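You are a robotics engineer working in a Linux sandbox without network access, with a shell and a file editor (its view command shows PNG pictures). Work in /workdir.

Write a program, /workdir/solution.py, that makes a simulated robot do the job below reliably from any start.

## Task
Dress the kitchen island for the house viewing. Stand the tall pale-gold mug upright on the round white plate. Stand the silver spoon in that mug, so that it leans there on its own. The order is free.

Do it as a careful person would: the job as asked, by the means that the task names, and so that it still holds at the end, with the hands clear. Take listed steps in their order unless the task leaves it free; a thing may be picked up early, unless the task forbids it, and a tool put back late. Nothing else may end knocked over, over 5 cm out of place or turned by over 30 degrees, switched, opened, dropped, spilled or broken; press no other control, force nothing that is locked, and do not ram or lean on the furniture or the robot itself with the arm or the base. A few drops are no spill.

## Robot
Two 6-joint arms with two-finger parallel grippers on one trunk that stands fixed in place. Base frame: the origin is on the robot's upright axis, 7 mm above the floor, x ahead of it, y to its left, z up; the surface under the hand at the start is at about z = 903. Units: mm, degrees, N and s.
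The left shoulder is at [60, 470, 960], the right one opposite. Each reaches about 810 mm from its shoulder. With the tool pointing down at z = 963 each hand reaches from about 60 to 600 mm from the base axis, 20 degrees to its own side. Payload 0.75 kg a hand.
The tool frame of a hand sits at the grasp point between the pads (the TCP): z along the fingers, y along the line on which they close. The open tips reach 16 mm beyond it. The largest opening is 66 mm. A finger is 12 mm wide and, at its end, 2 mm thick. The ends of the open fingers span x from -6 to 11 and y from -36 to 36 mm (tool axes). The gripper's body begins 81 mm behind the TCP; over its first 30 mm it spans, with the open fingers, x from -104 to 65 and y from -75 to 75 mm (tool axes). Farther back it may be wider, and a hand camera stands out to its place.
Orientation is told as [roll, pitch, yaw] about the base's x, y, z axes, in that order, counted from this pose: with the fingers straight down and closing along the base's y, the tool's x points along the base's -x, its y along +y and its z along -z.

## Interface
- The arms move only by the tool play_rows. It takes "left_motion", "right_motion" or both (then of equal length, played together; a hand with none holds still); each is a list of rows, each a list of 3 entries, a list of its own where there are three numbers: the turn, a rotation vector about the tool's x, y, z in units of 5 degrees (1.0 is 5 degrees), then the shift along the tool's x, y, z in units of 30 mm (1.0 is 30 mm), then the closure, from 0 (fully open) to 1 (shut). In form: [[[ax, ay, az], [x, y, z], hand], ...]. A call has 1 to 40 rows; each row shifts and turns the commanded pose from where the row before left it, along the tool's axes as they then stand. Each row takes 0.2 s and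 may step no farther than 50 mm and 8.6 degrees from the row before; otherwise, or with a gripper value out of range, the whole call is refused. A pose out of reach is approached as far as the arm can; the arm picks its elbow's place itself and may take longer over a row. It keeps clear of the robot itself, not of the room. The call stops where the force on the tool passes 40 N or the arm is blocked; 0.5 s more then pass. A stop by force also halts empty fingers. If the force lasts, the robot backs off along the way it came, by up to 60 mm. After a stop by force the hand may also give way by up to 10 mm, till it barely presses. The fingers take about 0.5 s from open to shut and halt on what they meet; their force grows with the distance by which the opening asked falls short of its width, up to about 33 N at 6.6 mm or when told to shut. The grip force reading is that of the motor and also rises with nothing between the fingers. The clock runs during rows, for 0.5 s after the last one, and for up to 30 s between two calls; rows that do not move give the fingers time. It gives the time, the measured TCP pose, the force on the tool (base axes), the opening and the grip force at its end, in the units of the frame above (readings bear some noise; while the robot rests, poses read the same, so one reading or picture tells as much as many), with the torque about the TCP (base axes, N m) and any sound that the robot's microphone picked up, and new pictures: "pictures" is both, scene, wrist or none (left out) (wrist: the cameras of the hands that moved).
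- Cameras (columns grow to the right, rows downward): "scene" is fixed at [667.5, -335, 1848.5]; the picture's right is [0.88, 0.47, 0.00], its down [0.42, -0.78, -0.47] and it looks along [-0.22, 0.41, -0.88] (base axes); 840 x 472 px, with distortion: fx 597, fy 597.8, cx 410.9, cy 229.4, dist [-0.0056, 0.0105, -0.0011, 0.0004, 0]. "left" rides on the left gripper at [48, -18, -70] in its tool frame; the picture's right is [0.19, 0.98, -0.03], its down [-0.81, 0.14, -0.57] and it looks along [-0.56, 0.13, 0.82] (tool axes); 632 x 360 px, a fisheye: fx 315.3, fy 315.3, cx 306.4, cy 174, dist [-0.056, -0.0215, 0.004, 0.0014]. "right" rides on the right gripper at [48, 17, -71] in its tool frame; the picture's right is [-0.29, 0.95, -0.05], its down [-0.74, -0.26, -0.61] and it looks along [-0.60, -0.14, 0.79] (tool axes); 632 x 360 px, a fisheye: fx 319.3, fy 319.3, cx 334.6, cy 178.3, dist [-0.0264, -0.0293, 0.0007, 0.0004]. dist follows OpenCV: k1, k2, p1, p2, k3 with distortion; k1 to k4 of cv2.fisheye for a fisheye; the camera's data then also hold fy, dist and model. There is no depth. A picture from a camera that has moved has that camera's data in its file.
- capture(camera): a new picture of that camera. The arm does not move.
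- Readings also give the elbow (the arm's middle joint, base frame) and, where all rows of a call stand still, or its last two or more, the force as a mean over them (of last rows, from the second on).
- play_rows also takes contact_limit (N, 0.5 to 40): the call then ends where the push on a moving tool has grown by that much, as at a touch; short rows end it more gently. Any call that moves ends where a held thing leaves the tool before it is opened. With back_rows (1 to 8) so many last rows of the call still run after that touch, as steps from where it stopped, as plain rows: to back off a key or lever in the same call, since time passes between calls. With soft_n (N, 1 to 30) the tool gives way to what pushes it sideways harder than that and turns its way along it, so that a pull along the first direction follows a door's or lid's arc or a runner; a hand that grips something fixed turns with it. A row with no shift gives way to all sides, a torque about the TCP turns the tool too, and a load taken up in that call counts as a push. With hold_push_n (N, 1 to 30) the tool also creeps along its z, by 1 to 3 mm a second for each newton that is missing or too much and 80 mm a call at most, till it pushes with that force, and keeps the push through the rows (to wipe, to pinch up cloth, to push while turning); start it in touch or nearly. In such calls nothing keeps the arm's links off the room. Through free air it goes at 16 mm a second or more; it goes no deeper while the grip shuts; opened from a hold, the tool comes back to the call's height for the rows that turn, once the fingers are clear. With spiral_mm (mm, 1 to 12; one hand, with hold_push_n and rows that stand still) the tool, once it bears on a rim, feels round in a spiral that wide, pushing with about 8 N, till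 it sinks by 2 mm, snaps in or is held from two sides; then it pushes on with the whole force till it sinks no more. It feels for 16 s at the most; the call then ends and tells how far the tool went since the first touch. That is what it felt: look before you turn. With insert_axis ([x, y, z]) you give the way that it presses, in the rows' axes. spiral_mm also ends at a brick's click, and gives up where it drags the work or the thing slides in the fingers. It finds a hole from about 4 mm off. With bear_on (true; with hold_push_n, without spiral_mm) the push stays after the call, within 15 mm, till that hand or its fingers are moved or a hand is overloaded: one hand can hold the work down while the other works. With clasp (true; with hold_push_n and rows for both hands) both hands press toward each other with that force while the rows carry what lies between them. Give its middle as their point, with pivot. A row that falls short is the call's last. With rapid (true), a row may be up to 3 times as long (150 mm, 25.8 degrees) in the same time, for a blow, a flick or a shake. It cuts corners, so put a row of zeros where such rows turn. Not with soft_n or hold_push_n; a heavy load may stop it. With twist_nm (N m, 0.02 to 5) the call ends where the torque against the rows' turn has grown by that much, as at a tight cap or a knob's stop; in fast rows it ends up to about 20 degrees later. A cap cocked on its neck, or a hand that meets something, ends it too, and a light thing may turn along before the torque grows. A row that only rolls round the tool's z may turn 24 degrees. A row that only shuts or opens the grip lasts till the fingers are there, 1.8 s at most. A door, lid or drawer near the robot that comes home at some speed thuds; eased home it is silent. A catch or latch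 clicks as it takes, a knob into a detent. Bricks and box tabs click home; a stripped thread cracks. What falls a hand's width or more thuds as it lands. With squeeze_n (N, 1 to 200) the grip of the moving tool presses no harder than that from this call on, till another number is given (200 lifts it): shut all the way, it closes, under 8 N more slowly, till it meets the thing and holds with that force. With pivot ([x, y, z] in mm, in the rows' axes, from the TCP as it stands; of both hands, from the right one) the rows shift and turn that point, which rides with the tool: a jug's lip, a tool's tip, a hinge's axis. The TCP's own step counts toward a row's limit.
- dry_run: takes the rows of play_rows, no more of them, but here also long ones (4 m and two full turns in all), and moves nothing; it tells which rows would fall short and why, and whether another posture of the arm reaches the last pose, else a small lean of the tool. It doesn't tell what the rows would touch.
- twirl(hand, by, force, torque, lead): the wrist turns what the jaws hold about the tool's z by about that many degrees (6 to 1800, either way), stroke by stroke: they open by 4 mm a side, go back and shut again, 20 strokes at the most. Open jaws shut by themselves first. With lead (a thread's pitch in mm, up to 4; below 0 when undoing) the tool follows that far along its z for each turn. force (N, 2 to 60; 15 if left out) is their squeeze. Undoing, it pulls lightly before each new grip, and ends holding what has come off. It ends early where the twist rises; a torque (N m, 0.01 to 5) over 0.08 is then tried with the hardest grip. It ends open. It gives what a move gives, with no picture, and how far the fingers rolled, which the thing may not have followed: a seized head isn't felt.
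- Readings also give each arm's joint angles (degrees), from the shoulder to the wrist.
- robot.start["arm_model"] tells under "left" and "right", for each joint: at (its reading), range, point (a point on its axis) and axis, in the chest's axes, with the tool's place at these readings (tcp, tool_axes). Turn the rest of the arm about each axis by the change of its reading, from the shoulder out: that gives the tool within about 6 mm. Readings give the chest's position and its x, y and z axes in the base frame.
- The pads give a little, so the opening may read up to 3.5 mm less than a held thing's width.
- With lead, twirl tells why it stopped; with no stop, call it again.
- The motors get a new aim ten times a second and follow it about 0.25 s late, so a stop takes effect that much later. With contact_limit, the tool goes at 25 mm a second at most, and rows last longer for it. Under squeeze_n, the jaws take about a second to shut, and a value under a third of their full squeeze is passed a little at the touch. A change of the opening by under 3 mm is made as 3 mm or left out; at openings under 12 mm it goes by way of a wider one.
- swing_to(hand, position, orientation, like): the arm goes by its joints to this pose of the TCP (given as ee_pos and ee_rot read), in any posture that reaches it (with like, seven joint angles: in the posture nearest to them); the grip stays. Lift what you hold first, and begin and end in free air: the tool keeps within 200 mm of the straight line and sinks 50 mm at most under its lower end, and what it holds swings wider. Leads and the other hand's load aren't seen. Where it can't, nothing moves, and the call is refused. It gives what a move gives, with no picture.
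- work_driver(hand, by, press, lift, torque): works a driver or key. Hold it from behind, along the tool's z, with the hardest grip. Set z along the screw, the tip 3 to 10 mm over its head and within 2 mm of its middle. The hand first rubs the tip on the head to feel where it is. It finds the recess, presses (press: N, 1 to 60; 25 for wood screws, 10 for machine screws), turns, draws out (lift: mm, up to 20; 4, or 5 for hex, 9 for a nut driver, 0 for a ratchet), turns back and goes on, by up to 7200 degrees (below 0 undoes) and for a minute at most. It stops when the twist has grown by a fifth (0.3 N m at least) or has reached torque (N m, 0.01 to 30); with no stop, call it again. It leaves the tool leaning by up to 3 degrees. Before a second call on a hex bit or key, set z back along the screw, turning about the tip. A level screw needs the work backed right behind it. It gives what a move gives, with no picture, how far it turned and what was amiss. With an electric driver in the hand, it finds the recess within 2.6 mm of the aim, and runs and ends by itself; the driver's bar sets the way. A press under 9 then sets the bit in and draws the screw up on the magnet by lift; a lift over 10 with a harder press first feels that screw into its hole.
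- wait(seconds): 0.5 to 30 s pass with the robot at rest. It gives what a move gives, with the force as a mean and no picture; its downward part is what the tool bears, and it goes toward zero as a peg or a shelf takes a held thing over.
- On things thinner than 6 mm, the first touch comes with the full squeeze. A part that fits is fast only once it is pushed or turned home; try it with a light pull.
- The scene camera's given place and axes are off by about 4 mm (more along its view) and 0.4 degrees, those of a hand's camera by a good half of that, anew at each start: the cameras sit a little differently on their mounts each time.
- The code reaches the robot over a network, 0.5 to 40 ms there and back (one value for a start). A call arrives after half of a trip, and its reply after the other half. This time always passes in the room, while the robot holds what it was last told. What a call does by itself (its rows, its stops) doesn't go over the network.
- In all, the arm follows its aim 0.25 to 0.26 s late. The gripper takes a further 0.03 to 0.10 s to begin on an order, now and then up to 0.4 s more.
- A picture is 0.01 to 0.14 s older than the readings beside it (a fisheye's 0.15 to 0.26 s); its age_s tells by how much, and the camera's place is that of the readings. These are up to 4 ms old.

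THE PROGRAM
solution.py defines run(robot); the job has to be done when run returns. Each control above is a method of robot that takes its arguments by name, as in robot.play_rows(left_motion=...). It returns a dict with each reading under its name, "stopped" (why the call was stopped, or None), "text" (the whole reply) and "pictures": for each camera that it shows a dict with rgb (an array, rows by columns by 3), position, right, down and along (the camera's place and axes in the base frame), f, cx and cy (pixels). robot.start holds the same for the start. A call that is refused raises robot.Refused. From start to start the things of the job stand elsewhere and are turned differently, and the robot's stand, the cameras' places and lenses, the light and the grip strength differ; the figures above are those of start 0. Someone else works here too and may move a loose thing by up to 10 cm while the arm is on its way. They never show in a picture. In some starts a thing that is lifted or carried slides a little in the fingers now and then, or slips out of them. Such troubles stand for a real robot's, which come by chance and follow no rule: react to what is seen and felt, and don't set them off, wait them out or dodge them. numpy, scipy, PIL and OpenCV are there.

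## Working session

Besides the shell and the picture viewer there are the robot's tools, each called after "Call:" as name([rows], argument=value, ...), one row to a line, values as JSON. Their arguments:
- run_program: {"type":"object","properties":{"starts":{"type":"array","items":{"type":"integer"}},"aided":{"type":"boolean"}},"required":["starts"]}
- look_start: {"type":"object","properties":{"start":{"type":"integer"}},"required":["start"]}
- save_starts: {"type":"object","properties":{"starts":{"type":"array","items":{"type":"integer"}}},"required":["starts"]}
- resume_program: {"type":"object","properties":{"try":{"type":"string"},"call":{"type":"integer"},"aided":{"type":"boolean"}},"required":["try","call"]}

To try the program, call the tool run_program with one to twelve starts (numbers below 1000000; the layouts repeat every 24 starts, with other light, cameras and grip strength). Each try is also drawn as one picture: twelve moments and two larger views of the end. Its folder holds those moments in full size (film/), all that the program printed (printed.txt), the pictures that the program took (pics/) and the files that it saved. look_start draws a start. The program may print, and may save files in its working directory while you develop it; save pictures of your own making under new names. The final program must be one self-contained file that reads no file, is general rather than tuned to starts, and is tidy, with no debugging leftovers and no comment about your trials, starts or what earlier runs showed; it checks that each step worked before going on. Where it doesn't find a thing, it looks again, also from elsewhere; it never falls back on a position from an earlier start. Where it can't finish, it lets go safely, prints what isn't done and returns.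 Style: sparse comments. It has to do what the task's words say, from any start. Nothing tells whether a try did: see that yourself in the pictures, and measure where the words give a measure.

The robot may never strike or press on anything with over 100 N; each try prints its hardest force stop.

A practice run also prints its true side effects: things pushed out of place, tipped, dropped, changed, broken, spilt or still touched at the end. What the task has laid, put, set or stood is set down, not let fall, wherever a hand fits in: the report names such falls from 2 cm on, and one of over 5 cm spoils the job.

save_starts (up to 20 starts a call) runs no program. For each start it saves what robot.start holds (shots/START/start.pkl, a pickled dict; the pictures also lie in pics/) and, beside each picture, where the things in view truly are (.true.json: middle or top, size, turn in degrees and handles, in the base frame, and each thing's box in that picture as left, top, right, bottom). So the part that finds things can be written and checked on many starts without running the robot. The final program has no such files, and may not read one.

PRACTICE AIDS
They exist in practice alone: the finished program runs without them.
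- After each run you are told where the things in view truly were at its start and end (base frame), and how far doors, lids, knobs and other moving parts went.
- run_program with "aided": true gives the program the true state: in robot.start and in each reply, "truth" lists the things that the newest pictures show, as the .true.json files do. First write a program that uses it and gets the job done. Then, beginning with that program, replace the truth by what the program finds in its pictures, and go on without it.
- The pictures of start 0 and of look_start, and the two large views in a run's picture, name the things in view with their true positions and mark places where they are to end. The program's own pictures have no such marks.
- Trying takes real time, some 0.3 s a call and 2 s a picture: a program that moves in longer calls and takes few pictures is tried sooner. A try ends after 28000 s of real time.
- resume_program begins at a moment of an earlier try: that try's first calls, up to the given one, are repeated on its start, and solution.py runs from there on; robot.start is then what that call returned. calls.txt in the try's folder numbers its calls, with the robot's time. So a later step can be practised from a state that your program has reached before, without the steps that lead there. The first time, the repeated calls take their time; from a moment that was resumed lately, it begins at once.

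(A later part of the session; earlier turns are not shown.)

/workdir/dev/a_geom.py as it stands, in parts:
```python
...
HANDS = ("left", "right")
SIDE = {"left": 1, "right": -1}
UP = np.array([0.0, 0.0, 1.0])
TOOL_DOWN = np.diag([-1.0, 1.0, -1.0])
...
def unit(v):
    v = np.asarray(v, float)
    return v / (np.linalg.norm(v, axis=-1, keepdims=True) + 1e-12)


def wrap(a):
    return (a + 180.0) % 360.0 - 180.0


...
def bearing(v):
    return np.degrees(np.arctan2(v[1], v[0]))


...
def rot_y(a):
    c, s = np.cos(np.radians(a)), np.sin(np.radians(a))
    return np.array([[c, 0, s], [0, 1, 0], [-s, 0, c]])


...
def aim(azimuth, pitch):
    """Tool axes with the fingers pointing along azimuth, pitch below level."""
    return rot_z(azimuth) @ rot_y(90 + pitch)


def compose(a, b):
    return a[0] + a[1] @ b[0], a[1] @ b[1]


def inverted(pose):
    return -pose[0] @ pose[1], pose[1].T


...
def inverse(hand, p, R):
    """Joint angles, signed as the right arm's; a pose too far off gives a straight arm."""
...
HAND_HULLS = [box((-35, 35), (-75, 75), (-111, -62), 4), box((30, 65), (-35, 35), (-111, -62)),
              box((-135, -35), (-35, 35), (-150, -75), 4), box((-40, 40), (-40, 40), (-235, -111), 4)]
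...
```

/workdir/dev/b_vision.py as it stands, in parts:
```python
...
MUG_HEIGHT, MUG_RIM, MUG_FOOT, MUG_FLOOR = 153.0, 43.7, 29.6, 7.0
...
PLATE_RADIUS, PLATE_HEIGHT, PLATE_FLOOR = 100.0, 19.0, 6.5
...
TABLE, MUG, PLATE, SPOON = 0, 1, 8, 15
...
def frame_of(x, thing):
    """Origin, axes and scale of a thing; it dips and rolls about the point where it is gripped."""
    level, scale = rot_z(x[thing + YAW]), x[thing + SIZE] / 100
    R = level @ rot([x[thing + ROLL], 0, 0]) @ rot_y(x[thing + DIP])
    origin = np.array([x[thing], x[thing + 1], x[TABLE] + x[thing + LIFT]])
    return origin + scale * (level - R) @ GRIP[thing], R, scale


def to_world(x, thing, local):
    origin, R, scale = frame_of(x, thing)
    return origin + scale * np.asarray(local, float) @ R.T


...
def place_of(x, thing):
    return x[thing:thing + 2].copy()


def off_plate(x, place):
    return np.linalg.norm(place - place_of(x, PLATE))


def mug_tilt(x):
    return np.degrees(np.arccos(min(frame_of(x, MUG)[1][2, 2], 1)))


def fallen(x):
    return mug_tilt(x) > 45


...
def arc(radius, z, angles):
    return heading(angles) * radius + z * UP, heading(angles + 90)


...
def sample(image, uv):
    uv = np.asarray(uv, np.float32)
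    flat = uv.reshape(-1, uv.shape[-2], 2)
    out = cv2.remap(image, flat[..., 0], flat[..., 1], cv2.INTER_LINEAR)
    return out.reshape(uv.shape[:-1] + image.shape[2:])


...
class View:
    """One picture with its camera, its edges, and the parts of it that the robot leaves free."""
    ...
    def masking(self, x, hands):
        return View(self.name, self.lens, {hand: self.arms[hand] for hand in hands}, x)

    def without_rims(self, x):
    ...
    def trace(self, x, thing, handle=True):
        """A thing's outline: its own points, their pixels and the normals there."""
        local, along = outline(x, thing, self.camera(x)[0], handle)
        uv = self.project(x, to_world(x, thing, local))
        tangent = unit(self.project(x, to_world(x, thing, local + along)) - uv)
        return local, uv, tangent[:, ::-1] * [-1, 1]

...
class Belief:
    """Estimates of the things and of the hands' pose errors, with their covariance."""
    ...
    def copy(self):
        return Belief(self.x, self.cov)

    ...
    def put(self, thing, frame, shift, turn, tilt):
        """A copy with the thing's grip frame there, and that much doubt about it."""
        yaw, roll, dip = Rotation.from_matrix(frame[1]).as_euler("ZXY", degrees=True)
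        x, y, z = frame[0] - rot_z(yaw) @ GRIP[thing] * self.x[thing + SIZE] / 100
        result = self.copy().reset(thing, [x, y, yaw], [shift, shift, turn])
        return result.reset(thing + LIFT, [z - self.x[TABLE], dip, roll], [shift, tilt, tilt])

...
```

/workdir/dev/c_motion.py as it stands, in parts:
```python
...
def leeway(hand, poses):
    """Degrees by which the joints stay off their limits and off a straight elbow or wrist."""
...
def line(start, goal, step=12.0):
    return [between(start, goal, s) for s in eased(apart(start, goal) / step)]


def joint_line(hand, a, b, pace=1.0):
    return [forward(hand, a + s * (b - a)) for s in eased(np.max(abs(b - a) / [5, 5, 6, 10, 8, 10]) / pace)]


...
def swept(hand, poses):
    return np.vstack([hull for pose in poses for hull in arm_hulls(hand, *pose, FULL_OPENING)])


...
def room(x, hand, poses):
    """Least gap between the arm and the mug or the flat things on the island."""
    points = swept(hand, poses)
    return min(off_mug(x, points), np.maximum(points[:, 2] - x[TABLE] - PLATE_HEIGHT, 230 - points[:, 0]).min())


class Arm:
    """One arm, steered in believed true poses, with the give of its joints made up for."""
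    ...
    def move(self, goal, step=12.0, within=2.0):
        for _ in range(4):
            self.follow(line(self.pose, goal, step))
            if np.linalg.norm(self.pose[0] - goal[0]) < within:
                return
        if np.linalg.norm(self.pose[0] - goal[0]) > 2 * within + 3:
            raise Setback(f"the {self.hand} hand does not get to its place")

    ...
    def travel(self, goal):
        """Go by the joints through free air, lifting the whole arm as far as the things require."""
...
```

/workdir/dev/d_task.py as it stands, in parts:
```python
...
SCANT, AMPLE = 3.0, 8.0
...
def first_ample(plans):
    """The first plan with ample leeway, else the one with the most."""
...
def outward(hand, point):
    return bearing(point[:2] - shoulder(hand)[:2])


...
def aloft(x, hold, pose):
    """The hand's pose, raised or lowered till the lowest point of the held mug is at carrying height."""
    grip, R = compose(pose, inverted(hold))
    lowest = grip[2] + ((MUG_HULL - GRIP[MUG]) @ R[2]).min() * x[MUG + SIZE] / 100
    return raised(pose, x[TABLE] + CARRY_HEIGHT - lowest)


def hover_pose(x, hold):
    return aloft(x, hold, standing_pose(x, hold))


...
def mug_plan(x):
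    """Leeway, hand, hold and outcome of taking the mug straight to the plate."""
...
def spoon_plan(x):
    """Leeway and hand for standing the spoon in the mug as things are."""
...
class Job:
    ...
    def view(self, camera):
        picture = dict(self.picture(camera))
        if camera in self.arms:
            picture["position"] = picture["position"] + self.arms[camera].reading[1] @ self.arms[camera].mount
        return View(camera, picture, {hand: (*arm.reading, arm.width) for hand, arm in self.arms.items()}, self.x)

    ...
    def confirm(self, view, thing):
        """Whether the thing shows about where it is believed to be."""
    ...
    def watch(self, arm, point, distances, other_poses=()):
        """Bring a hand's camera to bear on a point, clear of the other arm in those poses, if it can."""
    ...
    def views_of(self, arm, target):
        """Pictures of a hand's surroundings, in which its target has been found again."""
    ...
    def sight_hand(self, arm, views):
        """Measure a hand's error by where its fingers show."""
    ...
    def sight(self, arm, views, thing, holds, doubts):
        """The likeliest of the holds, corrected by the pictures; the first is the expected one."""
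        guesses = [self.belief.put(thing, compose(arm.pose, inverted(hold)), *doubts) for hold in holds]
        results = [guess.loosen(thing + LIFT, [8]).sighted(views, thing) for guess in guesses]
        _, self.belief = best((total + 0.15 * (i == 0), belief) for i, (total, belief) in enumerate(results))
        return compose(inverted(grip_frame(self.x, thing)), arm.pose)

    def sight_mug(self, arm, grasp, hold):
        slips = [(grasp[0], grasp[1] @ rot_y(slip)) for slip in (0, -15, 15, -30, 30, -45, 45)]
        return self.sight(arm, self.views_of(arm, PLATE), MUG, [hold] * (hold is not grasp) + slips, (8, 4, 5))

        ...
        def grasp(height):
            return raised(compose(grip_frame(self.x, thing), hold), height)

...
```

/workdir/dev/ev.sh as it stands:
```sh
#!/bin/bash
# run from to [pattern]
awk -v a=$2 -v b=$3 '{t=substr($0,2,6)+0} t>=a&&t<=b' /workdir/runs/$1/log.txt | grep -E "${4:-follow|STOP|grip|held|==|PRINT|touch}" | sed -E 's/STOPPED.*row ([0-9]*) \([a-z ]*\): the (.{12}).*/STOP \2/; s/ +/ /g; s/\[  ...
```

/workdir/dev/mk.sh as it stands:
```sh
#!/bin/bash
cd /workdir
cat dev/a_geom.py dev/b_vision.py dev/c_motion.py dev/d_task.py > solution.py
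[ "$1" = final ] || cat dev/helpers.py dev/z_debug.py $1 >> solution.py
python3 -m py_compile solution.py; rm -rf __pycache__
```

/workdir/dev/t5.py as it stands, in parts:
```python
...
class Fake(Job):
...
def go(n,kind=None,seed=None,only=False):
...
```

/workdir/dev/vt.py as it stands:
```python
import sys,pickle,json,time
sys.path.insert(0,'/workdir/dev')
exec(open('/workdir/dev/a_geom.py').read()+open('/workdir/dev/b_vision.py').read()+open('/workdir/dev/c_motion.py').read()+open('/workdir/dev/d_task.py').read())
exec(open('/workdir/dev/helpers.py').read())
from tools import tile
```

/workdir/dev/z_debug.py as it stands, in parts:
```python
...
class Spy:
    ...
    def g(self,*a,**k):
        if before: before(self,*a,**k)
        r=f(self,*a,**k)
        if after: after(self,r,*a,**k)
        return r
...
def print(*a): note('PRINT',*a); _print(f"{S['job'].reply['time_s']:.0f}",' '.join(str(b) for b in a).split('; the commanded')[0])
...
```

```bash
cd /workdir; awk '{t=substr($0,2,6)+0} t>=395&&t<=450' runs/059_start21/log.txt | grep -E "fit|state|view|lean" | sed -E 's/ +/ /g' | cut -c1-210; grep state runs/059_start21/log.txt
```

```text
[ 423.3 #130] view 27 scene survey mug[ 654 -142 984] y15 t0 z910 spoon[ 655 -146 1007] y141 t103 z912 
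[ 423.3 #130] fit plate 0.95 OK [ 661.6 -142. -0. 103.1 0. 0. 0. ] tab 903.7 err [-0.4 -1. -0. 1.1] hand 
[ 423.3 #130] fit mug 0.79 OK [ 637.7 -147.7 16.4 96.5 6.5 0. 0. ] tab 903.7 err [ 1.1 -1. 1.4 0.4] hand 
[ 430.0 #132] view 28 right look_into_mug mug[ 654 -142 984] y15 t0 z910 spoon[ 655 -146 1007] y141 t103 z912 plate[ 662 -141 914] y-172 t0 z904
[ 430.0 #132] fit mug 0.84 OK [ 637.7 -147.8 16.2 96.5 6.5 0. 0. ] tab 903.9 err [ 1.1 -1.1 1.2 0.4] hand [ 0.1 -2.7 -4.7 0.6 2.8 -0.9]
[ 430.0 #132] fit plate 0.98 OK [ 662. -142.3 -0. 103.1 0. 0. 0. ] tab 903.8 err [ 0. -1.3 -0. 1.1] hand [ 0.2 -3.2 -4.7 0.6 2.8 -0.7]
[ 430.0 #132] leaning 0.55
[ 430.0 #132] fit spoon 0.55 OK [630.2 -65.3 111.6 93.2 124.9 83.5 17.5] tab 903.1 err [ 22.5 42.4 -29.4 -0.3] hand [ 0.4 -4.8 -5. 0.5 2.8 0. ]
[ 430.0 #132] state lies False in True off 24.9
[ 440.8 #134] view 29 scene survey mug[ 654 -142 984] y15 t0 z910 spoon[ 655 -146 1007] y141 t103 z912 
[ 440.8 #134] fit plate 0.95 OK [ 661.8 -141.6 -0. 103.3 0. 0. 0. ] tab 903.1 err [-0.2 -0.6 -0. 1.3] hand 
[ 440.8 #134] fit mug 0.79 OK [ 637.8 -147.2 15.3 96.6 6.5 0. 0. ] tab 903.1 err [ 1.2 -0.5 0.3 0.5] hand 
[ 447.5 #136] view 30 right look_into_mug mug[ 654 -142 984] y15 t0 z910 spoon[ 655 -146 1007] y141 t103 z912 plate[ 662 -141 914] y-172 t0 z904
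[ 447.5 #136] fit mug 0.85 OK [ 637.7 -147.3 16.1 96.6 6.5 0. 0. ] tab 903.2 err [ 1.1 -0.6 1.1 0.5] hand [ 0.4 -2.6 -4.9 0.6 3. -0.9]
[ 447.5 #136] fit plate 0.98 OK [ 661.9 -141.9 -0. 103.2 0. 0. 0. ] tab 903.2 err [-0.1 -0.9 -0. 1.2] hand [ 0.2 -2.9 -5. 0.6 2.9 -0.8]
[ 447.5 #136] leaning 0.62
[ 447.5 #136] fit spoon 0.62 OK [ 715.8 -230.5 -58.4 92.9 125.2 111.6 -15.9] tab 902.6 err [ 108. -122.7 -199.4 -0.6] hand [ 0.7 -5.2 -5.3 0.4 2.9 0.3]
[ 447.5 #136] state lies False in True off 24.8
[  23.1 #8]    state lies True in False off 262.7
[  80.4 #22]    state lies True in False off 237.7
[ 206.4 #64]    state lies True in False off 23.4
[ 290.1 #91]    state lies True in False off 23.5
[ 430.0 #132]    state lies False in True off 24.9
[ 447.5 #136]    state lies False in True off 24.8
[ 464.9 #140]    state lies False in True off 24.9
[ 482.3 #144]    state lies False in True off 24.8
```

```bash
cd /workdir; dev/ev.sh 059_start21 125 190 | cut -c1-200 | head -40
```

```text
[127 #40] r [598 -82 1092] miss [2 -3 -1] [-0 0 -0] F [-17 -17 -7] w 5 q [44 27 68 -54 33 18] L [1 8 1 1.] mug[632 -69 999] y54 t40 z906
[131 #41] r [634 -145 1102] miss [0 -0 -1] [-0 0 -0] F [-21 -16 -11] w 5 q [37 28 60 -34 41 20] L [4 10 0 -2.] mug[652 -113 1008] y34 t21 z914
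[135 #42] r [652 -189 1088] miss [-0 -1 3] [-0 -0 -0] F [12 8 -3] w 4 q [29 27 59 -13 43 26] L [3 8 -1 -3.] mug[661 -140 1002] y16 t8 z920
[135 #44] held mug [0, 72] [648 -152 18 96 28 -6 1] err [8 -5 1] slip [12 1 24] [-1 6 2]
[149 #46] r [659 -186 1091] miss [-0 -1 -2] [0 -0 -0] F [-21 -11 -12] w 4 q [29 33 47 -11 55 22] L [-6 6 4 12.] mug[658 -141 995] y17 t2 z919
[152 #47] r [659 -186 1087] miss [-1 -1 -8] [-0 1 -0] F [29 16 10] w 4 q [29 35 45 -11 57 22] L [-6 6 4 12.] mug[655 -142 985] y17 t1 z909
[154 #48] r [659 -186 1083] miss [-2 -2 -1] [-0 1 -0] F [33 19 6] w 4 q [29 34 46 -11 57 21] L [-6 6 4 12.] mug[654 -143 988] y17 t1 z913
[156 #49] r [659 -186 1079] miss [-3 -2 -0] [-0 1 -0] F [32 17 6] w 4 q [29 33 48 -11 56 22] L [-6 6 4 12.] mug[653 -143 985] y17 t1 z910
[158 #50] r [659 -186 1075] miss [-2 -3 2] [-0 0 -0] F [28 16 9] w 4 q [29 33 49 -11 55 22] L [-6 6 4 12.] mug[654 -143 984] y17 t0 z910
[161 #51] r [659 -186 1071] miss [-1 -2 6] [-0 0 -0] F [5 2 6] w 4 q [29 33 49 -12 55 22] L [-6 6 4 12.] mug[655 -142 984] y17 t0 z910
[163 #52] r [659 -186 1067] miss [-2 -3 10] [0 -0 -0] F [13 6 4] w 4 q [29 32 51 -12 53 23] L [-6 6 4 12.] mug[655 -143 985] y17 t1 z910
[163 #52] touch None -1.2
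[164 #53] grip right 31 30 0 mug[655 -142 984] y17 t0 z910
[166 #54] r [656 -189 1075] miss [-0 -3 -6] [-0 0 -0] F [28 16 7] w 30 q [29 32 52 -12 52 24] L [-4 -1 7 0.] mug[655 -142 984] y17 t0 z910
[167 #55] r [656 -189 1075] miss [-0 -2 4] [0 -0 -0] F [1 0 -9] w 30 q [29 31 52 -12 52 23] L [-5 -5 7 0.] mug[655 -142 984] y17 t0 z910
[170 #56] r [641 -192 1090] miss [0 1 2] [0 -0 0] F [26 14 7] w 30 q [30 28 55 -13 52 24] L [-5 -7 6 0.] mug[655 -142 984] y17 t0 z910
[177 #57] r [580 -203 1153] miss [0 1 -1] [-0 0 0] F [8 3 -1] w 30 q [33 17 61 -14 59 25] L [-3 -2 1 -2.] mug[655 -142 984] y17 t0 z910
[177 #57] == survey
[186 #59] l [270 690 1150.] miss [0 2 9] [0 -2 -0] F [2 0 6] w 66 q [50 -15 87 -5 95 24] L [1 8 -3 -10.]
```

```bash
cd /workdir; cat > /tmp/e.py <<'EOF'
import sys
sys.path.insert(0,'dev'); from ed import sub
sub('b',
('''    def without_rims(self, x):
        view = copy.copy(self)
        view.free = self.free.copy()
        for thing, radius, z in ((MUG, MUG_RIM - 2, MUG_HEIGHT), (PLATE, PLATE_RADIUS, PLATE_HEIGHT)):
''','''    def without_rims(self, x, things=(MUG, PLATE)):
        view = copy.copy(self)
        view.free = self.free.copy()
        for thing in things:
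            radius, z = (MUG_RIM - 2, MUG_HEIGHT) if thing == MUG else (PLATE_RADIUS, PLATE_HEIGHT)
'''))
EOF
python3 /tmp/e.py; cd dev; cat > t27.py <<'EOF'
from vt import *
from multiprocessing import Pool
np.set_printoptions(precision=0,suppress=True,linewidth=200)
C=pickle.load(open('/tmp/held.pkl','rb'))
class A: pass
def run(c,n,rim,fing,slips):
    j=Job.__new__(Job); j.belief=Belief(c['x0'],c['cov']); j.error_limit=34
    j.reply={}
    for h,(p,R,w) in c['W'][0]['arms'].items():
        j.reply.update({h+'_ee_pos':p,h+'_ee_rot':Rotation.from_matrix(R@TOOL_DOWN).as_euler('xyz',degrees=True),h+'_width':w})
    j.arms={}
    for h in HANDS: a=j.arms[h]=Arm.__new__(Arm); a.job,a.hand=j,h
    arm=j.arms[c['hand']]; g=c['grasp']
    views=[View(w['name'],w['pic'],w['arms'],j.x) for w in c['W'][:n]]
    for v in views: j.confirm(v,PLATE)
    d=(8,4,5)
    if fing:
        b=j.belief; j.sight_hand(arm,views)
        if j.belief is not b: views=[v.masking(j.x,HANDS) for v in views]; d=(4.5,4,5)
    if rim: views=[v.without_rims(j.x,[PLATE]) for v in views]
    S=(0,-15,15,-30,30,-45,45) if not slips else (0,15,-15,30) if g[0][2]>30 else (0,-12,-24,-36)
    j.sight(arm,views,MUG,[(g[0],g[1]@rot_y(s)) for s in S],d)
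    e=to_world(j.x,MUG,[19,0,77])-c['t']['centre']
    return np.hypot(*e[:2]),abs(e[2]),abs(mug_tilt(j.x)-c['t']['tilt']),np.degrees(np.linalg.norm(frame_of(j.x,MUG)[1][:,2]-frame_of(c['x'],MUG)[1][:,2]))
OPT=eval(sys.argv[1])
def f(c): return [run(c,*o) for o in OPT]
C=[c for c in C if c['t']]
with Pool(2) as P: R=np.array(P.map(f,C,1))
for c,r in zip(C,R):
    if r[:,0].max()>12 or r[:,2].max()>5: print(c['run'],c['vs'],c['sc'],c['t']['tilt'],*r)
np.set_printoptions(precision=1)
for o,r in zip(OPT,R.transpose(1,0,2)): print(o,len(r),'rms',np.sqrt((r**2).mean(0)),'max',r.max(0))
EOF
time OMP_NUM_THREADS=1 python3 t27.py "[(1,0,0,0),(1,1,0,1),(1,1,1,1),(1,0,1,1)]"
```

```text
048_start103 [6, 7] [96, 85] 2 [2. 3. 0. 0.] [2. 3. 0. 0.] [13. 19.  0.  0.] [13. 19.  0.  0.]
048_start109 [6] [13] 2 [19.  5.  2.  0.] [19.  5.  2.  0.] [47.  6.  0.  2.] [47.  6.  0.  2.]
051_start103 [10, 11] [95, 87] 3 [2. 6. 0. 0.] [2. 6. 0. 0.] [13. 20.  1.  0.] [13. 20.  1.  0.]
053_start129 [9, 10] [74, 75] 18 [14. 12.  1.  1.] [14. 12.  1.  1.] [12.  9.  2.  1.] [12.  9.  2.  1.]
053_start129 [11, 12] [75, 76] 1 [15. 11.  1.  0.] [15. 11.  1.  0.] [14.  9.  1.  0.] [14.  9.  1.  0.]
054_start129 [36, 37] [53, 83] 5 [29. 36. 33. 39.] [4. 4. 4. 5.] [7. 5. 3. 5.] [8. 4. 2. 3.]
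057_start137 [14, 15] [48, 80] 7 [30. 35. 36. 43.] [26. 10.  7.  5.] [10.  4.  5.  7.] [5. 2. 4. 3.]
057_start137 [16, 17] [55, 85] 3 [6. 4. 1. 2.] [26. 10.  2.  5.] [26. 10.  2.  5.] [6. 4. 1. 2.]
057_start138 [14, 15] [77, 17] 18 [3. 2. 7. 1.] [2. 1. 3. 3.] [2. 7. 3. 2.] [2. 6. 3. 2.]
057_start138 [16, 17] [68, 11] 5 [13.  0.  3.  0.] [13.  0.  3.  0.] [ 3.  6.  0. 12.] [ 8. 16.  2.  0.]
057_start138 [18, 19] [62, 0] 13 [19. 13.  7.  0.] [18.  9.  6.  0.] [ 2. 14.  6. 13.] [ 2. 14.  7. 12.]
059_start138 [11, 12] [91, 91] 1 [4. 9. 7. 7.] [4. 9. 7. 7.] [4. 7. 7. 7.] [4. 7. 7. 7.]
059_start138 [19, 20] [68, 0] 5 [14.  1.  3.  0.] [13.  3.  3.  0.] [10. 18.  4.  1.] [11.  9.  3.  0.]
059_start138 [23, 24] [53, 1] 22 [27. 27.  4.  0.] [ 6.  7.  5. 42.] [ 4.  7.  4. 42.] [ 4.  7.  4. 42.]
059_start21 [9, 10] [0, 72] 8 [ 8. 22.  8.  6.] [ 8. 22.  8.  6.] [42. 49.  6.  8.] [42. 49.  6.  8.]
(1, 0, 0, 0) 65 rms [ 9.9 10.1  6.4  7.7] max [30.1 36.5 35.7 43.3]
(1, 1, 0, 1) 65 rms [8.8 7.5 2.2 6.2] max [26.2 22.2  7.7 41.7]
(1, 1, 1, 1) 65 rms [10.9 10.1  2.1  6.4] max [47.5 48.9  7.4 42.5]
(1, 0, 1, 1) 65 rms [10.5 10.   2.   6.1] max [47.5 48.9  7.4 42.5]
real	1m45.207s
user	3m18.830s
sys	0m4.822s
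```

```bash
cd /workdir/dev; time OMP_NUM_THREADS=1 python3 t27.py "[(1,0,0,1),(2,0,0,1),(2,1,0,1)]"
```

```text
048_start109 [6] [13] 2 [19.  5.  2.  0.] [19.  5.  2.  0.] [19.  5.  2.  0.]
053_start129 [9, 10] [74, 75] 18 [14. 12.  1.  1.] [9. 5. 1. 0.] [9. 5. 1. 0.]
053_start129 [11, 12] [75, 76] 1 [15. 11.  1.  0.] [12.  6.  1.  0.] [12.  6.  1.  0.]
057_start137 [14, 15] [48, 80] 7 [26. 10.  7.  5.] [13. 12.  2.  0.] [13. 12.  2.  0.]
057_start137 [16, 17] [55, 85] 3 [6. 4. 1. 2.] [5. 7. 1. 0.] [15. 12.  2.  1.]
057_start138 [14, 15] [77, 17] 18 [3. 2. 7. 1.] [3. 2. 6. 1.] [2. 1. 3. 3.]
057_start138 [16, 17] [68, 11] 5 [13.  0.  3.  0.] [13.  0.  3.  0.] [13.  0.  2.  0.]
057_start138 [18, 19] [62, 0] 13 [19. 13.  7.  0.] [19. 13.  7.  0.] [18.  9.  6.  0.]
059_start138 [11, 12] [91, 91] 1 [4. 9. 7. 7.] [5. 3. 4. 1.] [5. 3. 4. 1.]
059_start138 [19, 20] [68, 0] 5 [14.  1.  3.  0.] [14.  1.  3.  0.] [12. 10.  4.  1.]
059_start21 [9, 10] [0, 72] 8 [ 8. 22.  8.  6.] [9. 1. 2. 0.] [9. 1. 2. 0.]
(1, 0, 0, 1) 65 rms [8.4 7.3 2.4 5.8] max [26.2 22.2  7.7 41.7]
(2, 0, 0, 1) 65 rms [7.7 5.3 1.8 5.6] max [19.1 12.6  6.8 41.7]
(2, 1, 0, 1) 65 rms [7.7 5.6 1.6 5.6] max [19.1 14.5  6.5 41.7]
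real	2m41.795s
user	5m17.172s
sys	0m1.242s
```

```bash
cd /workdir; cp old/v29/b_vision.py dev/b_vision.py; cat > /tmp/e.py <<'EOF'
import sys
sys.path.insert(0,'dev'); from ed import sub
sub('d',
('''def on_plate(x):
    return off_plate(x, place_of(x, MUG)) < 24 and not fallen(x)''','''def on_plate(x, within=34):
    return off_plate(x, place_of(x, MUG)) < within and not fallen(x)'''),
('''    if on_plate(x):
        return spoon_plan(x)
    margin, hand, hold, goal = mug_plan(x)
''','''    if on_plate(x, 24):
        return spoon_plan(x)
    margin, hand, hold, goal = mug_plan(x)
    if margin < SCANT and on_plate(x):
        return spoon_plan(x)
'''),
('''        """Bring a hand's camera to bear on a point, clear of the other arm in those poses, if it can."""
        other = self.other(arm)
        taken = cKDTree(swept(other.hand, [other.pose, *other_poses]))
        for distance in distances:
            for pitch in (80, 70, 60, 50):
                R = aim(outward(arm.hand, point), pitch)
                pose = point - distance * R @ unit([-0.45, 0.18 * SIDE[arm.hand], 1]), R
                if (leeway(arm.hand, [pose]) > 3 and room(self.x, arm.hand, [pose]) > 70
                        and taken.query(swept(arm.hand, [pose]))[0].min() > 90):
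                    arm.travel(pose)
                    return True
        return False
''','''        """Bring a hand's camera to bear on a point, clear of the other arm in those poses, if it can."""
        other = self.other(arm)
        taken, present = (cKDTree(swept(other.hand, [other.pose, *poses])) for poses in (other_poses, ()))

        def lookouts():
            yield -99, None
            for aside, distance, pitch in product((0, -20, 20, -35, 35), distances, (80, 70, 60, 50)):
                R = aim(outward(arm.hand, point) + aside, pitch)
                pose = point - distance * R @ unit([-0.45, 0.18 * SIDE[arm.hand], 1]), R
                if (leeway(arm.hand, [pose]) > 3 and room(self.x, arm.hand, [pose]) > 70
                        and taken.query(swept(arm.hand, [pose]))[0].min() > 90):
                    yield present.query(np.linspace(pose[0] + R @ [48, 0, -70], point, 30))[0].min() - 25, pose

        _, lookout = first_ample(lookouts())
        if lookout:
            arm.travel(lookout)
        return bool(lookout)
'''),
('''    def sight_mug(self, arm, grasp, hold):
        slips = [(grasp[0], grasp[1] @ rot_y(slip)) for slip in (0, -15, 15, -30, 30, -45, 45)]
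        return self.sight(arm, self.views_of(arm, PLATE), MUG, [hold] * (hold is not grasp) + slips, (8, 4, 5))
''','''    def sight_mug(self, arm, hold):
        # A handle that slips comes to rest on the sloping finger, which tips the mug away from the hand.
        slips = (0, 15, -15, 30, -30) if on_rim(hold) else (0, -12, -24, -36)
        holds = [(hold[0], hold[1] @ rot_y(slip)) for slip in slips]
        return self.sight(arm, self.views_of(arm, PLATE), MUG, holds, (8, 4, 5))
'''),
('''def way_out(hold, back, aside=0.0):''','''def on_rim(hold):
    return hold[0][2] > 30


def way_out(hold, back, aside=0.0):'''),
("    if hold[0][2] > 30:\n        return -back","    if on_rim(hold):\n        return -back"),
('''        for _ in range(4):
            with suppress(Strain):
                for pose in arm.arc(hover_pose(goal, hold)):
                    arm.move(aloft(self.x, hold, pose), 12, within=6)
            hold = self.sight_mug(arm, grasp, hold)
''','''        for attempt in range(4):
            with suppress(Strain):
                for pose in arm.arc(hover_pose(goal, hold)):
                    arm.move(aloft(self.x, hold, pose), 12, within=6)
            self.belief = self.belief.put(MUG, compose(arm.pose, inverted(hold)), 8, 4, 5)
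            if attempt == 0:
                self.watch(self.other(arm), to_world(self.x, MUG, 60 * UP), (280, 340, 420, 520, 640))
            hold = self.sight_mug(arm, grasp)
'''),
('''        self.watch(self.other(arm), to_world(goal, MUG, 60 * UP), (280, 340, 420, 520, 640),
                   line(hover_pose(self.x, hold), hover_pose(goal, hold), 90))
''',''),
)
EOF
python3 /tmp/e.py; dev/mk.sh; cat dev/p5.sh; cat dev/t5.py
```

```text
cd /workdir; OMP_NUM_THREADS=1 python3 dev/t5.py "$@" 2>&1 | cut -c1-330 | sed -E 's/ +/ /g; s/\[ /[/g; s/\], \[/>/g; s/\[\[/[/g; s/\]\]/]/g'
from vt import *
class Fake(Job):
    def __init__(s,t):
        s.belief=Belief(); s.belief.x[:22]=t; s.spoon_in=False; s.spoon_lies=True; s.out=[]
        places=np.array([place_of(s.x,th) for th in (MUG,PLATE,SPOON)]); s.ground=places.min(0)-[70,80],places.max(0)+[0,80]
    def take_arm(s,h): return h
    def move_mug(s,h,hold,goal):
        m=mug_leeway(h,s.x,hold,True)
        s.out.append(f'{h[0]}{np.degrees(np.arcsin(-hold[1][2,2])):.0f}:mug{np.int_(goal[1:4])}({m:.0f},{carry_leeway(h,s.x,goal,hold):.0f})e{[np.int_(inverse(h,*hover_pose(y,hold))[2:4]).tolist() for y in (s.x,goal)]}'); s.belief.x=goal
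    def stand_spoon(s,h):
        m,skew,pitch=spoon_grasp(h,s.x); r=first_ample(erecting_routes(h,s.x,compose(spoon_frame(s.x),pinch_pose(0,180+skew,pitch)),pitch))
        s.out.append(f'{h[0]}:spoon{np.int_((m,skew,pitch))}{np.int_([r[0],r[2]-outward(h,s.x[1:3]),r[3]])}e{[int(min(inverse(h,*p)[2] for p in P)) for P in (r[1][0],dipping_route(s.x,pinch_pose(0,180,pitch),r[2],r[3]))]}'); s.spoon_in=True; s.spoon_lies=False; s.low=r[0]
    def drag(s,th,h,hold,end):
        s.belief=s.belief.put(th,compose(end,inverted(hold)),1,1,1); s.out.append(f'{h[0]}:drag{NAMES[th]}{np.int_(s.x[th:th+3])}')
def lying(b,place,phi,side):
    R=rot_z(phi)@rot_y(84.7)@rot_z(63*side); s=b.x[MUG+SIZE]/100
    return b.put(MUG,(np.r_[place,b.x[TABLE]+36.5*s]+s*R@(GRIP[MUG]-76*UP),R),1,1,1).x
def go(n,kind=None,seed=None,only=False):
    j=Fake(truth(json.load(open(f'shots/{n}/pics/000_scene.true.json'))['things'])); t0=time.time(); j.low=9; ok=False
    if kind:
        g=np.random.default_rng(seed); th={'m':MUG,'f':MUG,'F':MUG,'s':SPOON,'S':SPOON,'p':PLATE}[kind]; x0=j.x.copy()
        while 1:
            a=g.uniform(0,360); x=x0.copy(); x[th:th+2]+=g.uniform(55,200 if kind=='S' else 100)*heading(a)[:2]; x[th+2]+=g.uniform(-1,1)*(180 if kind=='S' else 15)
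            if kind in 'fF':
                phi=a+g.normal(0,15 if kind=='f' else 500); x=lying(j.belief,x[1:3]+90*heading(phi)[:2],phi,np.sign(np.cos(np.radians(phi))) if kind=='f' else g.choice([-1,1]))
            F={t:footprint(x,t)[:,:2] for t in (MUG,PLATE,SPOON)}
            if F[th][:,0].mean()>385 and min(cKDTree(F[t]).query(F[th])[0].min() for t in F if t!=th)>12 and min(off_plate(x,F[t].mean(0)) for t in (MUG,SPOON))>105: break
        j.belief.x=x; j.out.append(f'{NAMES[th]}{np.int_(F[th].mean(0))}{int(wrap(phi if kind in "fF" else x[th+2]))}/{int(bearing(frame_of(x,th)[1][:,0]))}')
    if only: return j
    try:
        for i in range(9):
            if j.spoon_in and on_plate(j.x): ok=True; break
            j.next_step()
    except Setback as e: j.out.append('IMPASSE')
    if kind is None or not ok or j.low<-2 or time.time()-t0>25: print(seed if kind else n,*j.out,round(time.time()-t0,1),flush=True)
    return ok
if __name__=='__main__':
  if len(sys.argv)>1:
    from multiprocessing import Pool
    for k in sys.argv[2]: print(k,np.mean(Pool(2).starmap(go,[(i%24,k,i) for i in range(int(sys.argv[1]))],1)))
  else:
    for n in range(24): go(n)
```

```bash
cd /workdir; cat > dev/t28.py <<'EOF'
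# lookouts for the held mug
from t5 import *
V=pickle.load(open('/workdir/runs/059_start138/views.pkl','rb')); CAM={w['name']:w for w in V}
class FA:
    def __init__(s,h,pose): s.hand,s.pose=h,pose
    def travel(s,p): s.pose=p
def share(j,h,pose,o):
    w=CAM[o.hand]; p0,R0,_=w['arms'][o.hand]; pic=dict(w['pic']); T=o.pose[1]@R0.T
    pic['position']=o.pose[0]+T@(np.array(pic['position'])-p0)
    for k in ('right','down','along'): pic[k]=T@np.array(pic[k])
    v=View(o.hand,pic,{h:(*pose,9),o.hand:(*o.pose,66)},j.x)
    return sample(v.free,v.trace(j.x,MUG)[1]).mean()
def mm(s,h,hold,goal):
    pose=hover_pose(goal,hold); o=HANDS[h=='left']; s.belief=s.belief.put(MUG,compose(pose,inverted(hold)),1,1,1)
    home=np.array([270.0,690.0*SIDE[o],1150.0]),aim(25*SIDE[o],80)
    s.arms={h:FA(h,pose),o:FA(o,home)}; pt=to_world(s.x,MUG,60*UP); t=time.time()
    ok=s.watch(s.arms[o],pt,(280,340,420,520,640)); t=time.time()-t; P=s.arms[o].pose
    gap=cKDTree(swept(h,[pose])).query(swept(o,joint_line(o,inverse(o,*home),inverse(o,*P))))[0].min()
    s.out.append(f"{h[0]} d{np.linalg.norm(P[0]-pt):.0f} a{wrap(bearing(P[1][:,2])-outward(o,pt)):.0f} p{np.degrees(np.arcsin(-P[1][2,2])):.0f} vis {share(s,h,pose,s.arms[o]):.2f} gap {gap:.0f} t{t:.1f} |" if ok else h[0]+' NONE |'); s.belief.x=goal
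def ss(s,h): s.spoon_in=True; s.spoon_lies=False
Fake.move_mug=mm; Fake.stand_spoon=ss
for n in range(24): go(n)
EOF
OMP_NUM_THREADS=1 python3 dev/t28.py
```

```text
0 l d280 a0 p60 vis 0.88 gap 145 t0.0 | l d280 a0 p50 vis 0.72 gap 130 t0.0 | 20.1
1 l d280 a0 p60 vis 0.83 gap 139 t0.0 | l d280 a0 p50 vis 0.79 gap 150 t0.0 | 4.3
2 l d280 a20 p70 vis 0.81 gap 121 t0.0 | r d520 a0 p50 vis 0.13 gap 253 t0.0 | 0.7
3 l d280 a0 p70 vis 0.90 gap 120 t0.0 | 0.1
4 l d280 a0 p60 vis 0.79 gap 133 t0.0 | l d340 a0 p50 vis 0.71 gap 170 t0.0 | 23.3
5 l d280 a35 p60 vis 0.76 gap 131 t0.0 | r d640 a-20 p50 vis 0.79 gap 485 t0.0 | 5.6
6 l d280 a0 p60 vis 0.84 gap 143 t0.0 | l d280 a0 p50 vis 0.63 gap 128 t0.0 | 6.6
7 l d280 a0 p60 vis 0.87 gap 140 t0.0 | l d280 a0 p50 vis 0.76 gap 156 t0.0 | 0.5
8 l d280 a35 p60 vis 0.63 gap 123 t0.0 | r d520 a-35 p50 vis 0.77 gap 388 t0.0 | 2.8
9 l d280 a35 p60 vis 0.77 gap 131 t0.0 | r d420 a-35 p50 vis 0.81 gap 293 t0.0 | 6.8
10 l d280 a35 p60 vis 0.79 gap 130 t0.0 | r d640 a-20 p50 vis 0.79 gap 485 t0.0 | 2.8
11 l d280 a35 p60 vis 0.79 gap 134 t0.0 | r d520 a0 p50 vis 0.14 gap 254 t0.0 | 2.8
12 l d280 a0 p60 vis 0.86 gap 146 t0.0 | 0.1
13 l NONE | 0.0
14 l d280 a0 p60 vis 0.91 gap 144 t0.0 | 0.2
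15 l d280 a0 p60 vis 0.89 gap 150 t0.0 | 0.1
16 l d280 a0 p60 vis 0.91 gap 143 t0.0 | 0.1
17 l d280 a20 p70 vis 0.82 gap 121 t0.0 | r d420 a-20 p50 vis 0.83 gap 254 t0.0 | 4.2
18 l d280 a35 p60 vis 0.70 gap 126 t0.0 | r d520 a0 p50 vis 0.11 gap 253 t0.0 | 1.0
19 l d280 a20 p50 vis 0.57 gap 102 t0.0 | r d640 a0 p50 vis 0.19 gap 356 t0.0 | 2.2
20 l d280 a20 p70 vis 0.79 gap 110 t0.0 | r d280 a-20 p50 vis 0.86 gap 129 t0.0 | 3.7
21 l d280 a20 p70 vis 0.75 gap 109 t0.0 | r d520 a0 p50 vis 0.14 gap 253 t0.0 | 1.1
22 l d280 a0 p60 vis 0.72 gap 124 t0.0 | 0.1
23 l d280 a0 p60 vis 0.69 gap 120 t0.0 | 0.1
```

```bash
cd /workdir; cat > /tmp/e.py <<'EOF'
import sys
sys.path.insert(0,'dev'); from ed import sub
sub('d',("point, 30))[0].min() - 25, pose","point, 30))[0].min() - 38, pose"),
("to_world(self.x, MUG, 60 * UP), (280, 340, 420, 520, 640))","to_world(self.x, MUG, 70 * UP), (280, 340, 420, 520, 640, 780))"))
EOF
python3 /tmp/e.py; sed -i 's/60\*UP/70*UP/; s/520,640/520,640,780/' dev/t28.py; OMP_NUM_THREADS=1 python3 dev/t28.py | sed 's/ t0.. |/ |/g'
```

```text
0 l d280 a0 p60 vis 0.88 gap 151 | l d340 a20 p50 vis 0.90 gap 244 | 19.6
1 l d280 a0 p60 vis 0.85 gap 144 | l d280 a0 p50 vis 0.80 gap 150 | 4.3
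2 l d280 a20 p50 vis 0.80 gap 148 | r d780 a0 p50 vis 0.12 gap 454 | 0.7
3 l d280 a0 p60 vis 0.89 gap 152 | 0.1
4 l d280 a0 p60 vis 0.79 gap 139 | l d340 a20 p50 vis 0.90 gap 243 | 22.5
5 l d280 a35 p60 vis 0.77 gap 135 | r d640 a-20 p50 vis 0.78 gap 487 | 5.4
6 l d280 a0 p50 vis 0.82 gap 177 | l d280 a20 p50 vis 0.87 gap 186 | 6.4
7 l d280 a0 p50 vis 0.81 gap 176 | l d280 a0 p50 vis 0.77 gap 156 | 0.6
8 l d280 a35 p50 vis 0.67 gap 134 | r d640 a-20 p50 vis 0.79 gap 484 | 2.7
9 l d280 a35 p50 vis 0.75 gap 153 | r d420 a-35 p50 vis 0.80 gap 298 | 7.1
10 l d280 a35 p60 vis 0.80 gap 137 | r d640 a-20 p50 vis 0.78 gap 487 | 2.8
11 l d280 a35 p60 vis 0.79 gap 140 | r d640 a-20 p50 vis 0.51 gap 433 | 2.9
12 l d280 a0 p60 vis 0.87 gap 150 | 0.1
13 l NONE | 0.0
14 l d280 a0 p60 vis 0.91 gap 150 | 0.2
15 l d280 a0 p60 vis 0.88 gap 155 | 0.1
16 l d280 a0 p60 vis 0.91 gap 150 | 0.2
17 l d280 a20 p50 vis 0.80 gap 148 | r d420 a-20 p50 vis 0.83 gap 257 | 4.2
18 l d280 a35 p50 vis 0.70 gap 146 | r d780 a0 p50 vis 0.08 gap 450 | 1.1
19 l d280 a35 p60 vis 0.82 gap 140 | r d640 a-20 p50 vis 0.60 gap 436 | 2.2
20 l d280 a20 p50 vis 0.75 gap 157 | r d420 a-20 p50 vis 0.83 gap 264 | 3.8
21 l d280 a20 p50 vis 0.72 gap 150 | r d640 a-20 p50 vis 0.52 gap 432 | 1.1
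22 l d280 a0 p50 vis 0.69 gap 143 | 0.1
23 l d340 a0 p50 vis 0.67 gap 176 | 0.1
```

```bash
cd /workdir; cat > /tmp/e.py <<'EOF'
import sys
sys.path.insert(0,'dev'); from ed import sub
sub('d',("""                    yield present.query(np.linspace(pose[0] + R @ [48, 0, -70], point, 30))[0].min() - 38, pose""",
"""                    sight_lines = np.linspace(pose[0] + R @ [48, 0, -70], [point, point + 50 * UP], 30)
                    yield present.query(sight_lines[:-2])[0].min() - 25, pose"""),
("to_world(self.x, MUG, 70 * UP), (280, 340, 420, 520, 640, 780))","to_world(self.x, MUG, 60 * UP), (280, 340, 420, 520, 640))"))
EOF
python3 /tmp/e.py; sed -i 's/70\*UP/60*UP/; s/520,640,780/520,640/' dev/t28.py; OMP_NUM_THREADS=1 python3 dev/t28.py | sed 's/ t0.. |/ |/g'
```

```text
0 l d280 a0 p60 vis 0.88 gap 145 | l d280 a0 p50 vis 0.72 gap 130 | 19.6
1 l d520 a0 p60 vis 0.78 gap 336 | l d520 a0 p50 vis 0.74 gap 336 | 4.2
2 l d520 a20 p50 vis 0.72 gap 335 | r d640 a0 p50 vis 0.12 gap 361 | 0.7
3 l d280 a0 p70 vis 0.90 gap 120 | 0.1
4 l d520 a0 p60 vis 0.73 gap 322 | l d520 a0 p50 vis 0.67 gap 322 | 22.7
5 l d520 a35 p50 vis 0.68 gap 342 | r d640 a-20 p50 vis 0.79 gap 485 | 5.8
6 l d340 a0 p50 vis 0.80 gap 223 | l d280 a20 p50 vis 0.87 gap 185 | 6.7
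7 l d280 a0 p60 vis 0.87 gap 140 | l d280 a0 p50 vis 0.76 gap 156 | 0.6
8 l d520 a35 p50 vis 0.59 gap 330 | r d520 a-35 p50 vis 0.77 gap 388 | 2.8
9 l d280 a35 p50 vis 0.74 gap 152 | r d420 a-35 p50 vis 0.81 gap 293 | 7.3
10 l d520 a35 p50 vis 0.72 gap 336 | r d640 a-20 p50 vis 0.79 gap 485 | 3.0
11 l d520 a35 p50 vis 0.72 gap 349 | r d640 a0 p50 vis 0.12 gap 352 | 2.9
12 l d420 a0 p60 vis 0.84 gap 268 | 0.1
13 l NONE | 0.0
14 l d280 a0 p60 vis 0.91 gap 144 | 0.2
15 l d280 a0 p60 vis 0.89 gap 150 | 0.1
16 l d280 a0 p60 vis 0.91 gap 143 | 0.1
17 l d280 a20 p70 vis 0.82 gap 121 | r d420 a-20 p50 vis 0.83 gap 254 | 4.2
18 l d520 a35 p50 vis 0.65 gap 334 | r d520 a0 p50 vis 0.11 gap 253 | 1.0
19 l d280 a35 p50 vis 0.76 gap 163 | r d640 a0 p50 vis 0.19 gap 356 | 2.2
20 l d420 a20 p50 vis 0.73 gap 256 | r d280 a-20 p50 vis 0.86 gap 129 | 3.7
21 l d520 a20 p60 vis 0.67 gap 317 | r d640 a0 p50 vis 0.13 gap 351 | 1.1
22 l d520 a0 p50 vis 0.65 gap 325 | 0.1
23 l d280 a20 p60 vis 0.90 gap 155 | 0.1
```

```bash
cd /workdir; cat > /tmp/e.py <<'EOF'
import sys
sys.path.insert(0,'dev'); from ed import sub
sub('d',("""                    sight_lines = np.linspace(pose[0] + R @ [48, 0, -70], [point, point + 50 * UP], 30)
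                    yield present.query(sight_lines[:-2])[0].min() - 25, pose""",
"""                    yield hiding.query(np.linspace(pose[0], point, 40)[:, :2])[0].min() - 15, pose"""),
("""        taken, present = (cKDTree(swept(other.hand, [other.pose, *poses])) for poses in (other_poses, ()))
""","""        taken = cKDTree(swept(other.hand, [other.pose, *other_poses]))
        hiding = cKDTree(hand_body(other.pose)[:, :2])
"""),
('''def headway(x, pose):
    """Height of the hand's body over the island and the plate."""
    points = pose[0] + np.vstack(HAND_HULLS) @ pose[1].T
''','''def hand_body(pose):
    return pose[0] + np.vstack(HAND_HULLS) @ pose[1].T


def headway(x, pose):
    """Height of the hand's body over the island and the plate."""
    points = hand_body(pose)
'''))
EOF
python3 /tmp/e.py; OMP_NUM_THREADS=1 python3 dev/t28.py | sed 's/ t0.. |/ |/g'
```

```text
0 l d280 a0 p60 vis 0.88 gap 145 | l d280 a0 p50 vis 0.72 gap 130 | 20.0
1 l d280 a0 p60 vis 0.83 gap 139 | l d280 a0 p50 vis 0.79 gap 150 | 4.3
2 l d280 a20 p70 vis 0.81 gap 121 | r d640 a-20 p50 vis 0.52 gap 429 | 0.7
3 l d280 a0 p70 vis 0.90 gap 120 | 0.1
4 l d280 a0 p60 vis 0.79 gap 133 | l d340 a0 p50 vis 0.71 gap 170 | 22.7
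5 l d280 a35 p60 vis 0.76 gap 131 | r d340 a-20 p50 vis 0.83 gap 196 | 5.7
6 l d280 a0 p60 vis 0.84 gap 143 | l d280 a20 p50 vis 0.87 gap 185 | 6.7
7 l d280 a0 p60 vis 0.87 gap 140 | l d280 a0 p50 vis 0.76 gap 156 | 0.6
8 l d340 a35 p50 vis 0.65 gap 177 | r d280 a-20 p50 vis 0.85 gap 135 | 2.8
9 l d280 a35 p60 vis 0.77 gap 131 | r d280 a0 p50 vis 0.86 gap 103 | 6.9
10 l d280 a35 p60 vis 0.79 gap 130 | r d280 a-20 p50 vis 0.85 gap 137 | 2.7
11 l d280 a35 p60 vis 0.79 gap 134 | r d640 a-20 p50 vis 0.52 gap 429 | 2.7
12 l d280 a0 p60 vis 0.86 gap 146 | 0.1
13 l NONE | 0.0
14 l d280 a0 p60 vis 0.91 gap 144 | 0.2
15 l d280 a0 p60 vis 0.89 gap 150 | 0.1
16 l d280 a0 p60 vis 0.91 gap 143 | 0.1
17 l d280 a20 p70 vis 0.82 gap 121 | r d340 a-20 p50 vis 0.86 gap 176 | 4.0
18 l d280 a35 p60 vis 0.70 gap 126 | r d640 a-20 p50 vis 0.50 gap 430 | 1.0
19 l d280 a35 p60 vis 0.81 gap 135 | r d420 a-20 p50 vis 0.77 gap 215 | 2.2
20 l d280 a20 p70 vis 0.79 gap 110 | r d280 a-20 p50 vis 0.86 gap 129 | 3.7
21 l d280 a20 p70 vis 0.75 gap 109 | r d640 a-20 p50 vis 0.53 gap 428 | 1.1
22 l d280 a0 p60 vis 0.72 gap 124 | 0.1
23 l d280 a0 p60 vis 0.69 gap 120 | 0.1
```

```bash
cd /workdir; dev/mk.sh; mkdir -p old/v30; cp dev/[abcd]_*.py old/v30/
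```

```text
(no output)
```

Call:
run_program(starts=[138,21,2,13,11,18], aided=true)

```text
start 138: the program ran to its end; ended at 428 s after 139 calls; force stops 0; side effects: none; picture: runs/060_start138/film.png
truly, at the start (base frame, mm): latte mug middle [528.0, 57.0, 975.0], turned 86.0 degrees; side plate top [678.0, -226.0, 911.0], turned -61.0 degrees; spoon middle [502.0, -328.0, 913.0], turned 86.0 degrees; gold mug top [526.0, 42.0, 911.0], turned 86.0 degrees; side plate middle [678.0, -226.0, 915.0], turned -61.0 degrees
truly, at the end (base frame, mm): latte mug middle [673.0, -206.0, 981.0], turned 100.0 degrees; side plate top [678.0, -226.0, 911.0], turned -61.0 degrees; spoon middle [689.0, -216.0, 1001.0], turned -174.0 degrees; gold mug top [676.0, -221.0, 918.0], turned 100.0 degrees; far island unit drawer middle [486.0, -687.0, 782.0], slid to 0.0 (shut 0.0, open 475.0)
truly, parts that move: middle island unit drawer slides from 0 (shut) to 475 (open) mm: 0 at the start, 0 to 0 on the way, 0 at the end; far island unit drawer slides from 0 (shut) to 475 (open) mm: 0 at the start, 0 to 0 on the way, 0 at the end
428 Done.
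t 428.2 calls 139 views 31

start 21: the program ran to its end; ended at 654 s after 203 calls; force stops 0; side effects: none; picture: runs/060_start21/film.png
truly, at the start (base frame, mm): latte mug middle [480.0, 66.0, 978.0], turned 92.0 degrees; side plate top [662.0, -141.0, 910.0], turned -171.0 degrees; spoon middle [494.0, -320.0, 913.0], turned 92.0 degrees; side plate middle [662.0, -141.0, 914.0], turned -171.0 degrees
truly, at the end (base frame, mm): latte mug middle [652.0, -122.0, 984.0], turned 105.0 degrees; side plate top [662.0, -141.0, 910.0], turned -171.0 degrees; spoon middle [670.0, -130.0, 1006.0], turned -171.0 degrees; gold mug top [657.0, -138.0, 917.0], turned 105.0 degrees
176 Setback: the mug is not where it was
654 Done.
t 653.5 calls 203 views 43

start 2: the program ran to its end; ended at 308 s after 98 calls; force stops 0; side effects: none; picture: runs/060_start2/film.png
truly, at the start (base frame, mm): latte mug middle [550.0, -1.0, 980.0], turned 90.0 degrees; side plate top [709.0, -213.0, 914.0], turned 72.0 degrees; spoon middle [552.0, -387.0, 916.0], turned 90.0 degrees; gold mug top [550.0, -17.0, 914.0], turned 90.0 degrees; side plate middle [709.0, -213.0, 918.0], turned 72.0 degrees
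truly, at the end (base frame, mm): latte mug middle [701.0, -197.0, 987.0], turned 101.0 degrees; side plate top [709.0, -213.0, 914.0], turned 72.0 degrees; spoon middle [724.0, -215.0, 1010.0], turned 176.0 degrees; gold mug top [704.0, -213.0, 921.0], turned 101.0 degrees
52 Setback: the mug is not where it was
308 Done.
t 307.9 calls 98 views 22

start 13: the program ran to its end; ended at 266 s after 85 calls; force stops 0; side effects: none; picture: runs/060_start13/film.png
truly, at the start (base frame, mm): latte mug middle [482.0, 663.0, 990.0], turned 95.0 degrees; side plate top [690.0, 448.0, 919.0], turned -34.0 degrees; spoon middle [518.0, 277.0, 921.0], turned 95.0 degrees; gold mug top [483.0, 645.0, 920.0], turned 95.0 degrees
truly, at the end (base frame, mm): latte mug middle [685.0, 464.0, 996.0], turned 80.0 degrees; spoon middle [700.0, 433.0, 1021.0], turned 151.0 degrees
truly, parts that move: middle island unit drawer slides from 0 (shut) to 475 (open) mm: 0 at the start, 0 to 0 on the way, 0 at the end; far island unit drawer slides from 0 (shut) to 475 (open) mm: 0 at the start, 0 to 0 on the way, 0 at the end
266 Done.
t 265.9 calls 85 views 18

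start 11: the program ran to its end; ended at 775 s after 259 calls; force stops 0; side effects: none; picture: runs/060_start11/film.png
truly, at the start (base frame, mm): latte mug middle [555.0, 162.0, 978.0], turned 84.0 degrees; side plate top [687.0, -128.0, 912.0], turned -88.0 degrees; spoon middle [513.0, -222.0, 914.0], turned 84.0 degrees; middle island unit drawer middle [542.0, -29.0, 783.0], slid to 0.0 (shut 0.0, open 475.0)
truly, at the end (base frame, mm): latte mug middle [687.0, -147.0, 985.0], turned -89.0 degrees; side plate top [687.0, -128.0, 912.0], turned -88.0 degrees; spoon middle [705.0, -129.0, 1008.0], turned 165.0 degrees; gold mug top [686.0, -130.0, 919.0], turned -89.0 degrees
truly, parts that move: middle island unit drawer slides from 0 (shut) to 475 (open) mm: 0 at the start, 0 to 0 on the way, 0 at the end; far island unit drawer slides from 0 (shut) to 475 (open) mm: 0 at the start, 0 to 0 on the way, 0 at the end
171 Setback: the mug is not where it was
775 Done.
t 774.6 calls 259 views 53

start 18: the program ran to its end; ended at 638 s after 231 calls; force stops 0; side effects: none; picture: runs/060_start18/film.png
truly, at the start (base frame, mm): latte mug middle [528.0, 58.0, 975.0], turned 86.0 degrees; side plate top [678.0, -226.0, 911.0], turned -61.0 degrees; spoon middle [502.0, -327.0, 913.0], turned 86.0 degrees; gold mug top [526.0, 42.0, 911.0], turned 86.0 degrees
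truly, at the end (base frame, mm): latte mug middle [673.0, -215.0, 981.0], turned 95.0 degrees; side plate top [678.0, -226.0, 911.0], turned -61.0 degrees; spoon middle [689.0, -228.0, 1002.0], turned -168.0 degrees; gold mug top [674.0, -231.0, 918.0], turned 95.0 degrees; far island unit drawer middle [486.0, -687.0, 782.0], slid to 0.0 (shut 0.0, open 475.0)
truly, parts that move: middle island unit drawer slides from 0 (shut) to 475 (open) mm: 0 at the start, 0 to 0 on the way, 0 at the end; far island unit drawer slides from 0 (shut) to 475 (open) mm: 0 at the start, 0 to 0 on the way, 0 at the end
161 Setback: the mug is not where it was
638 Done.
t 638.1 calls 231 views 52
```

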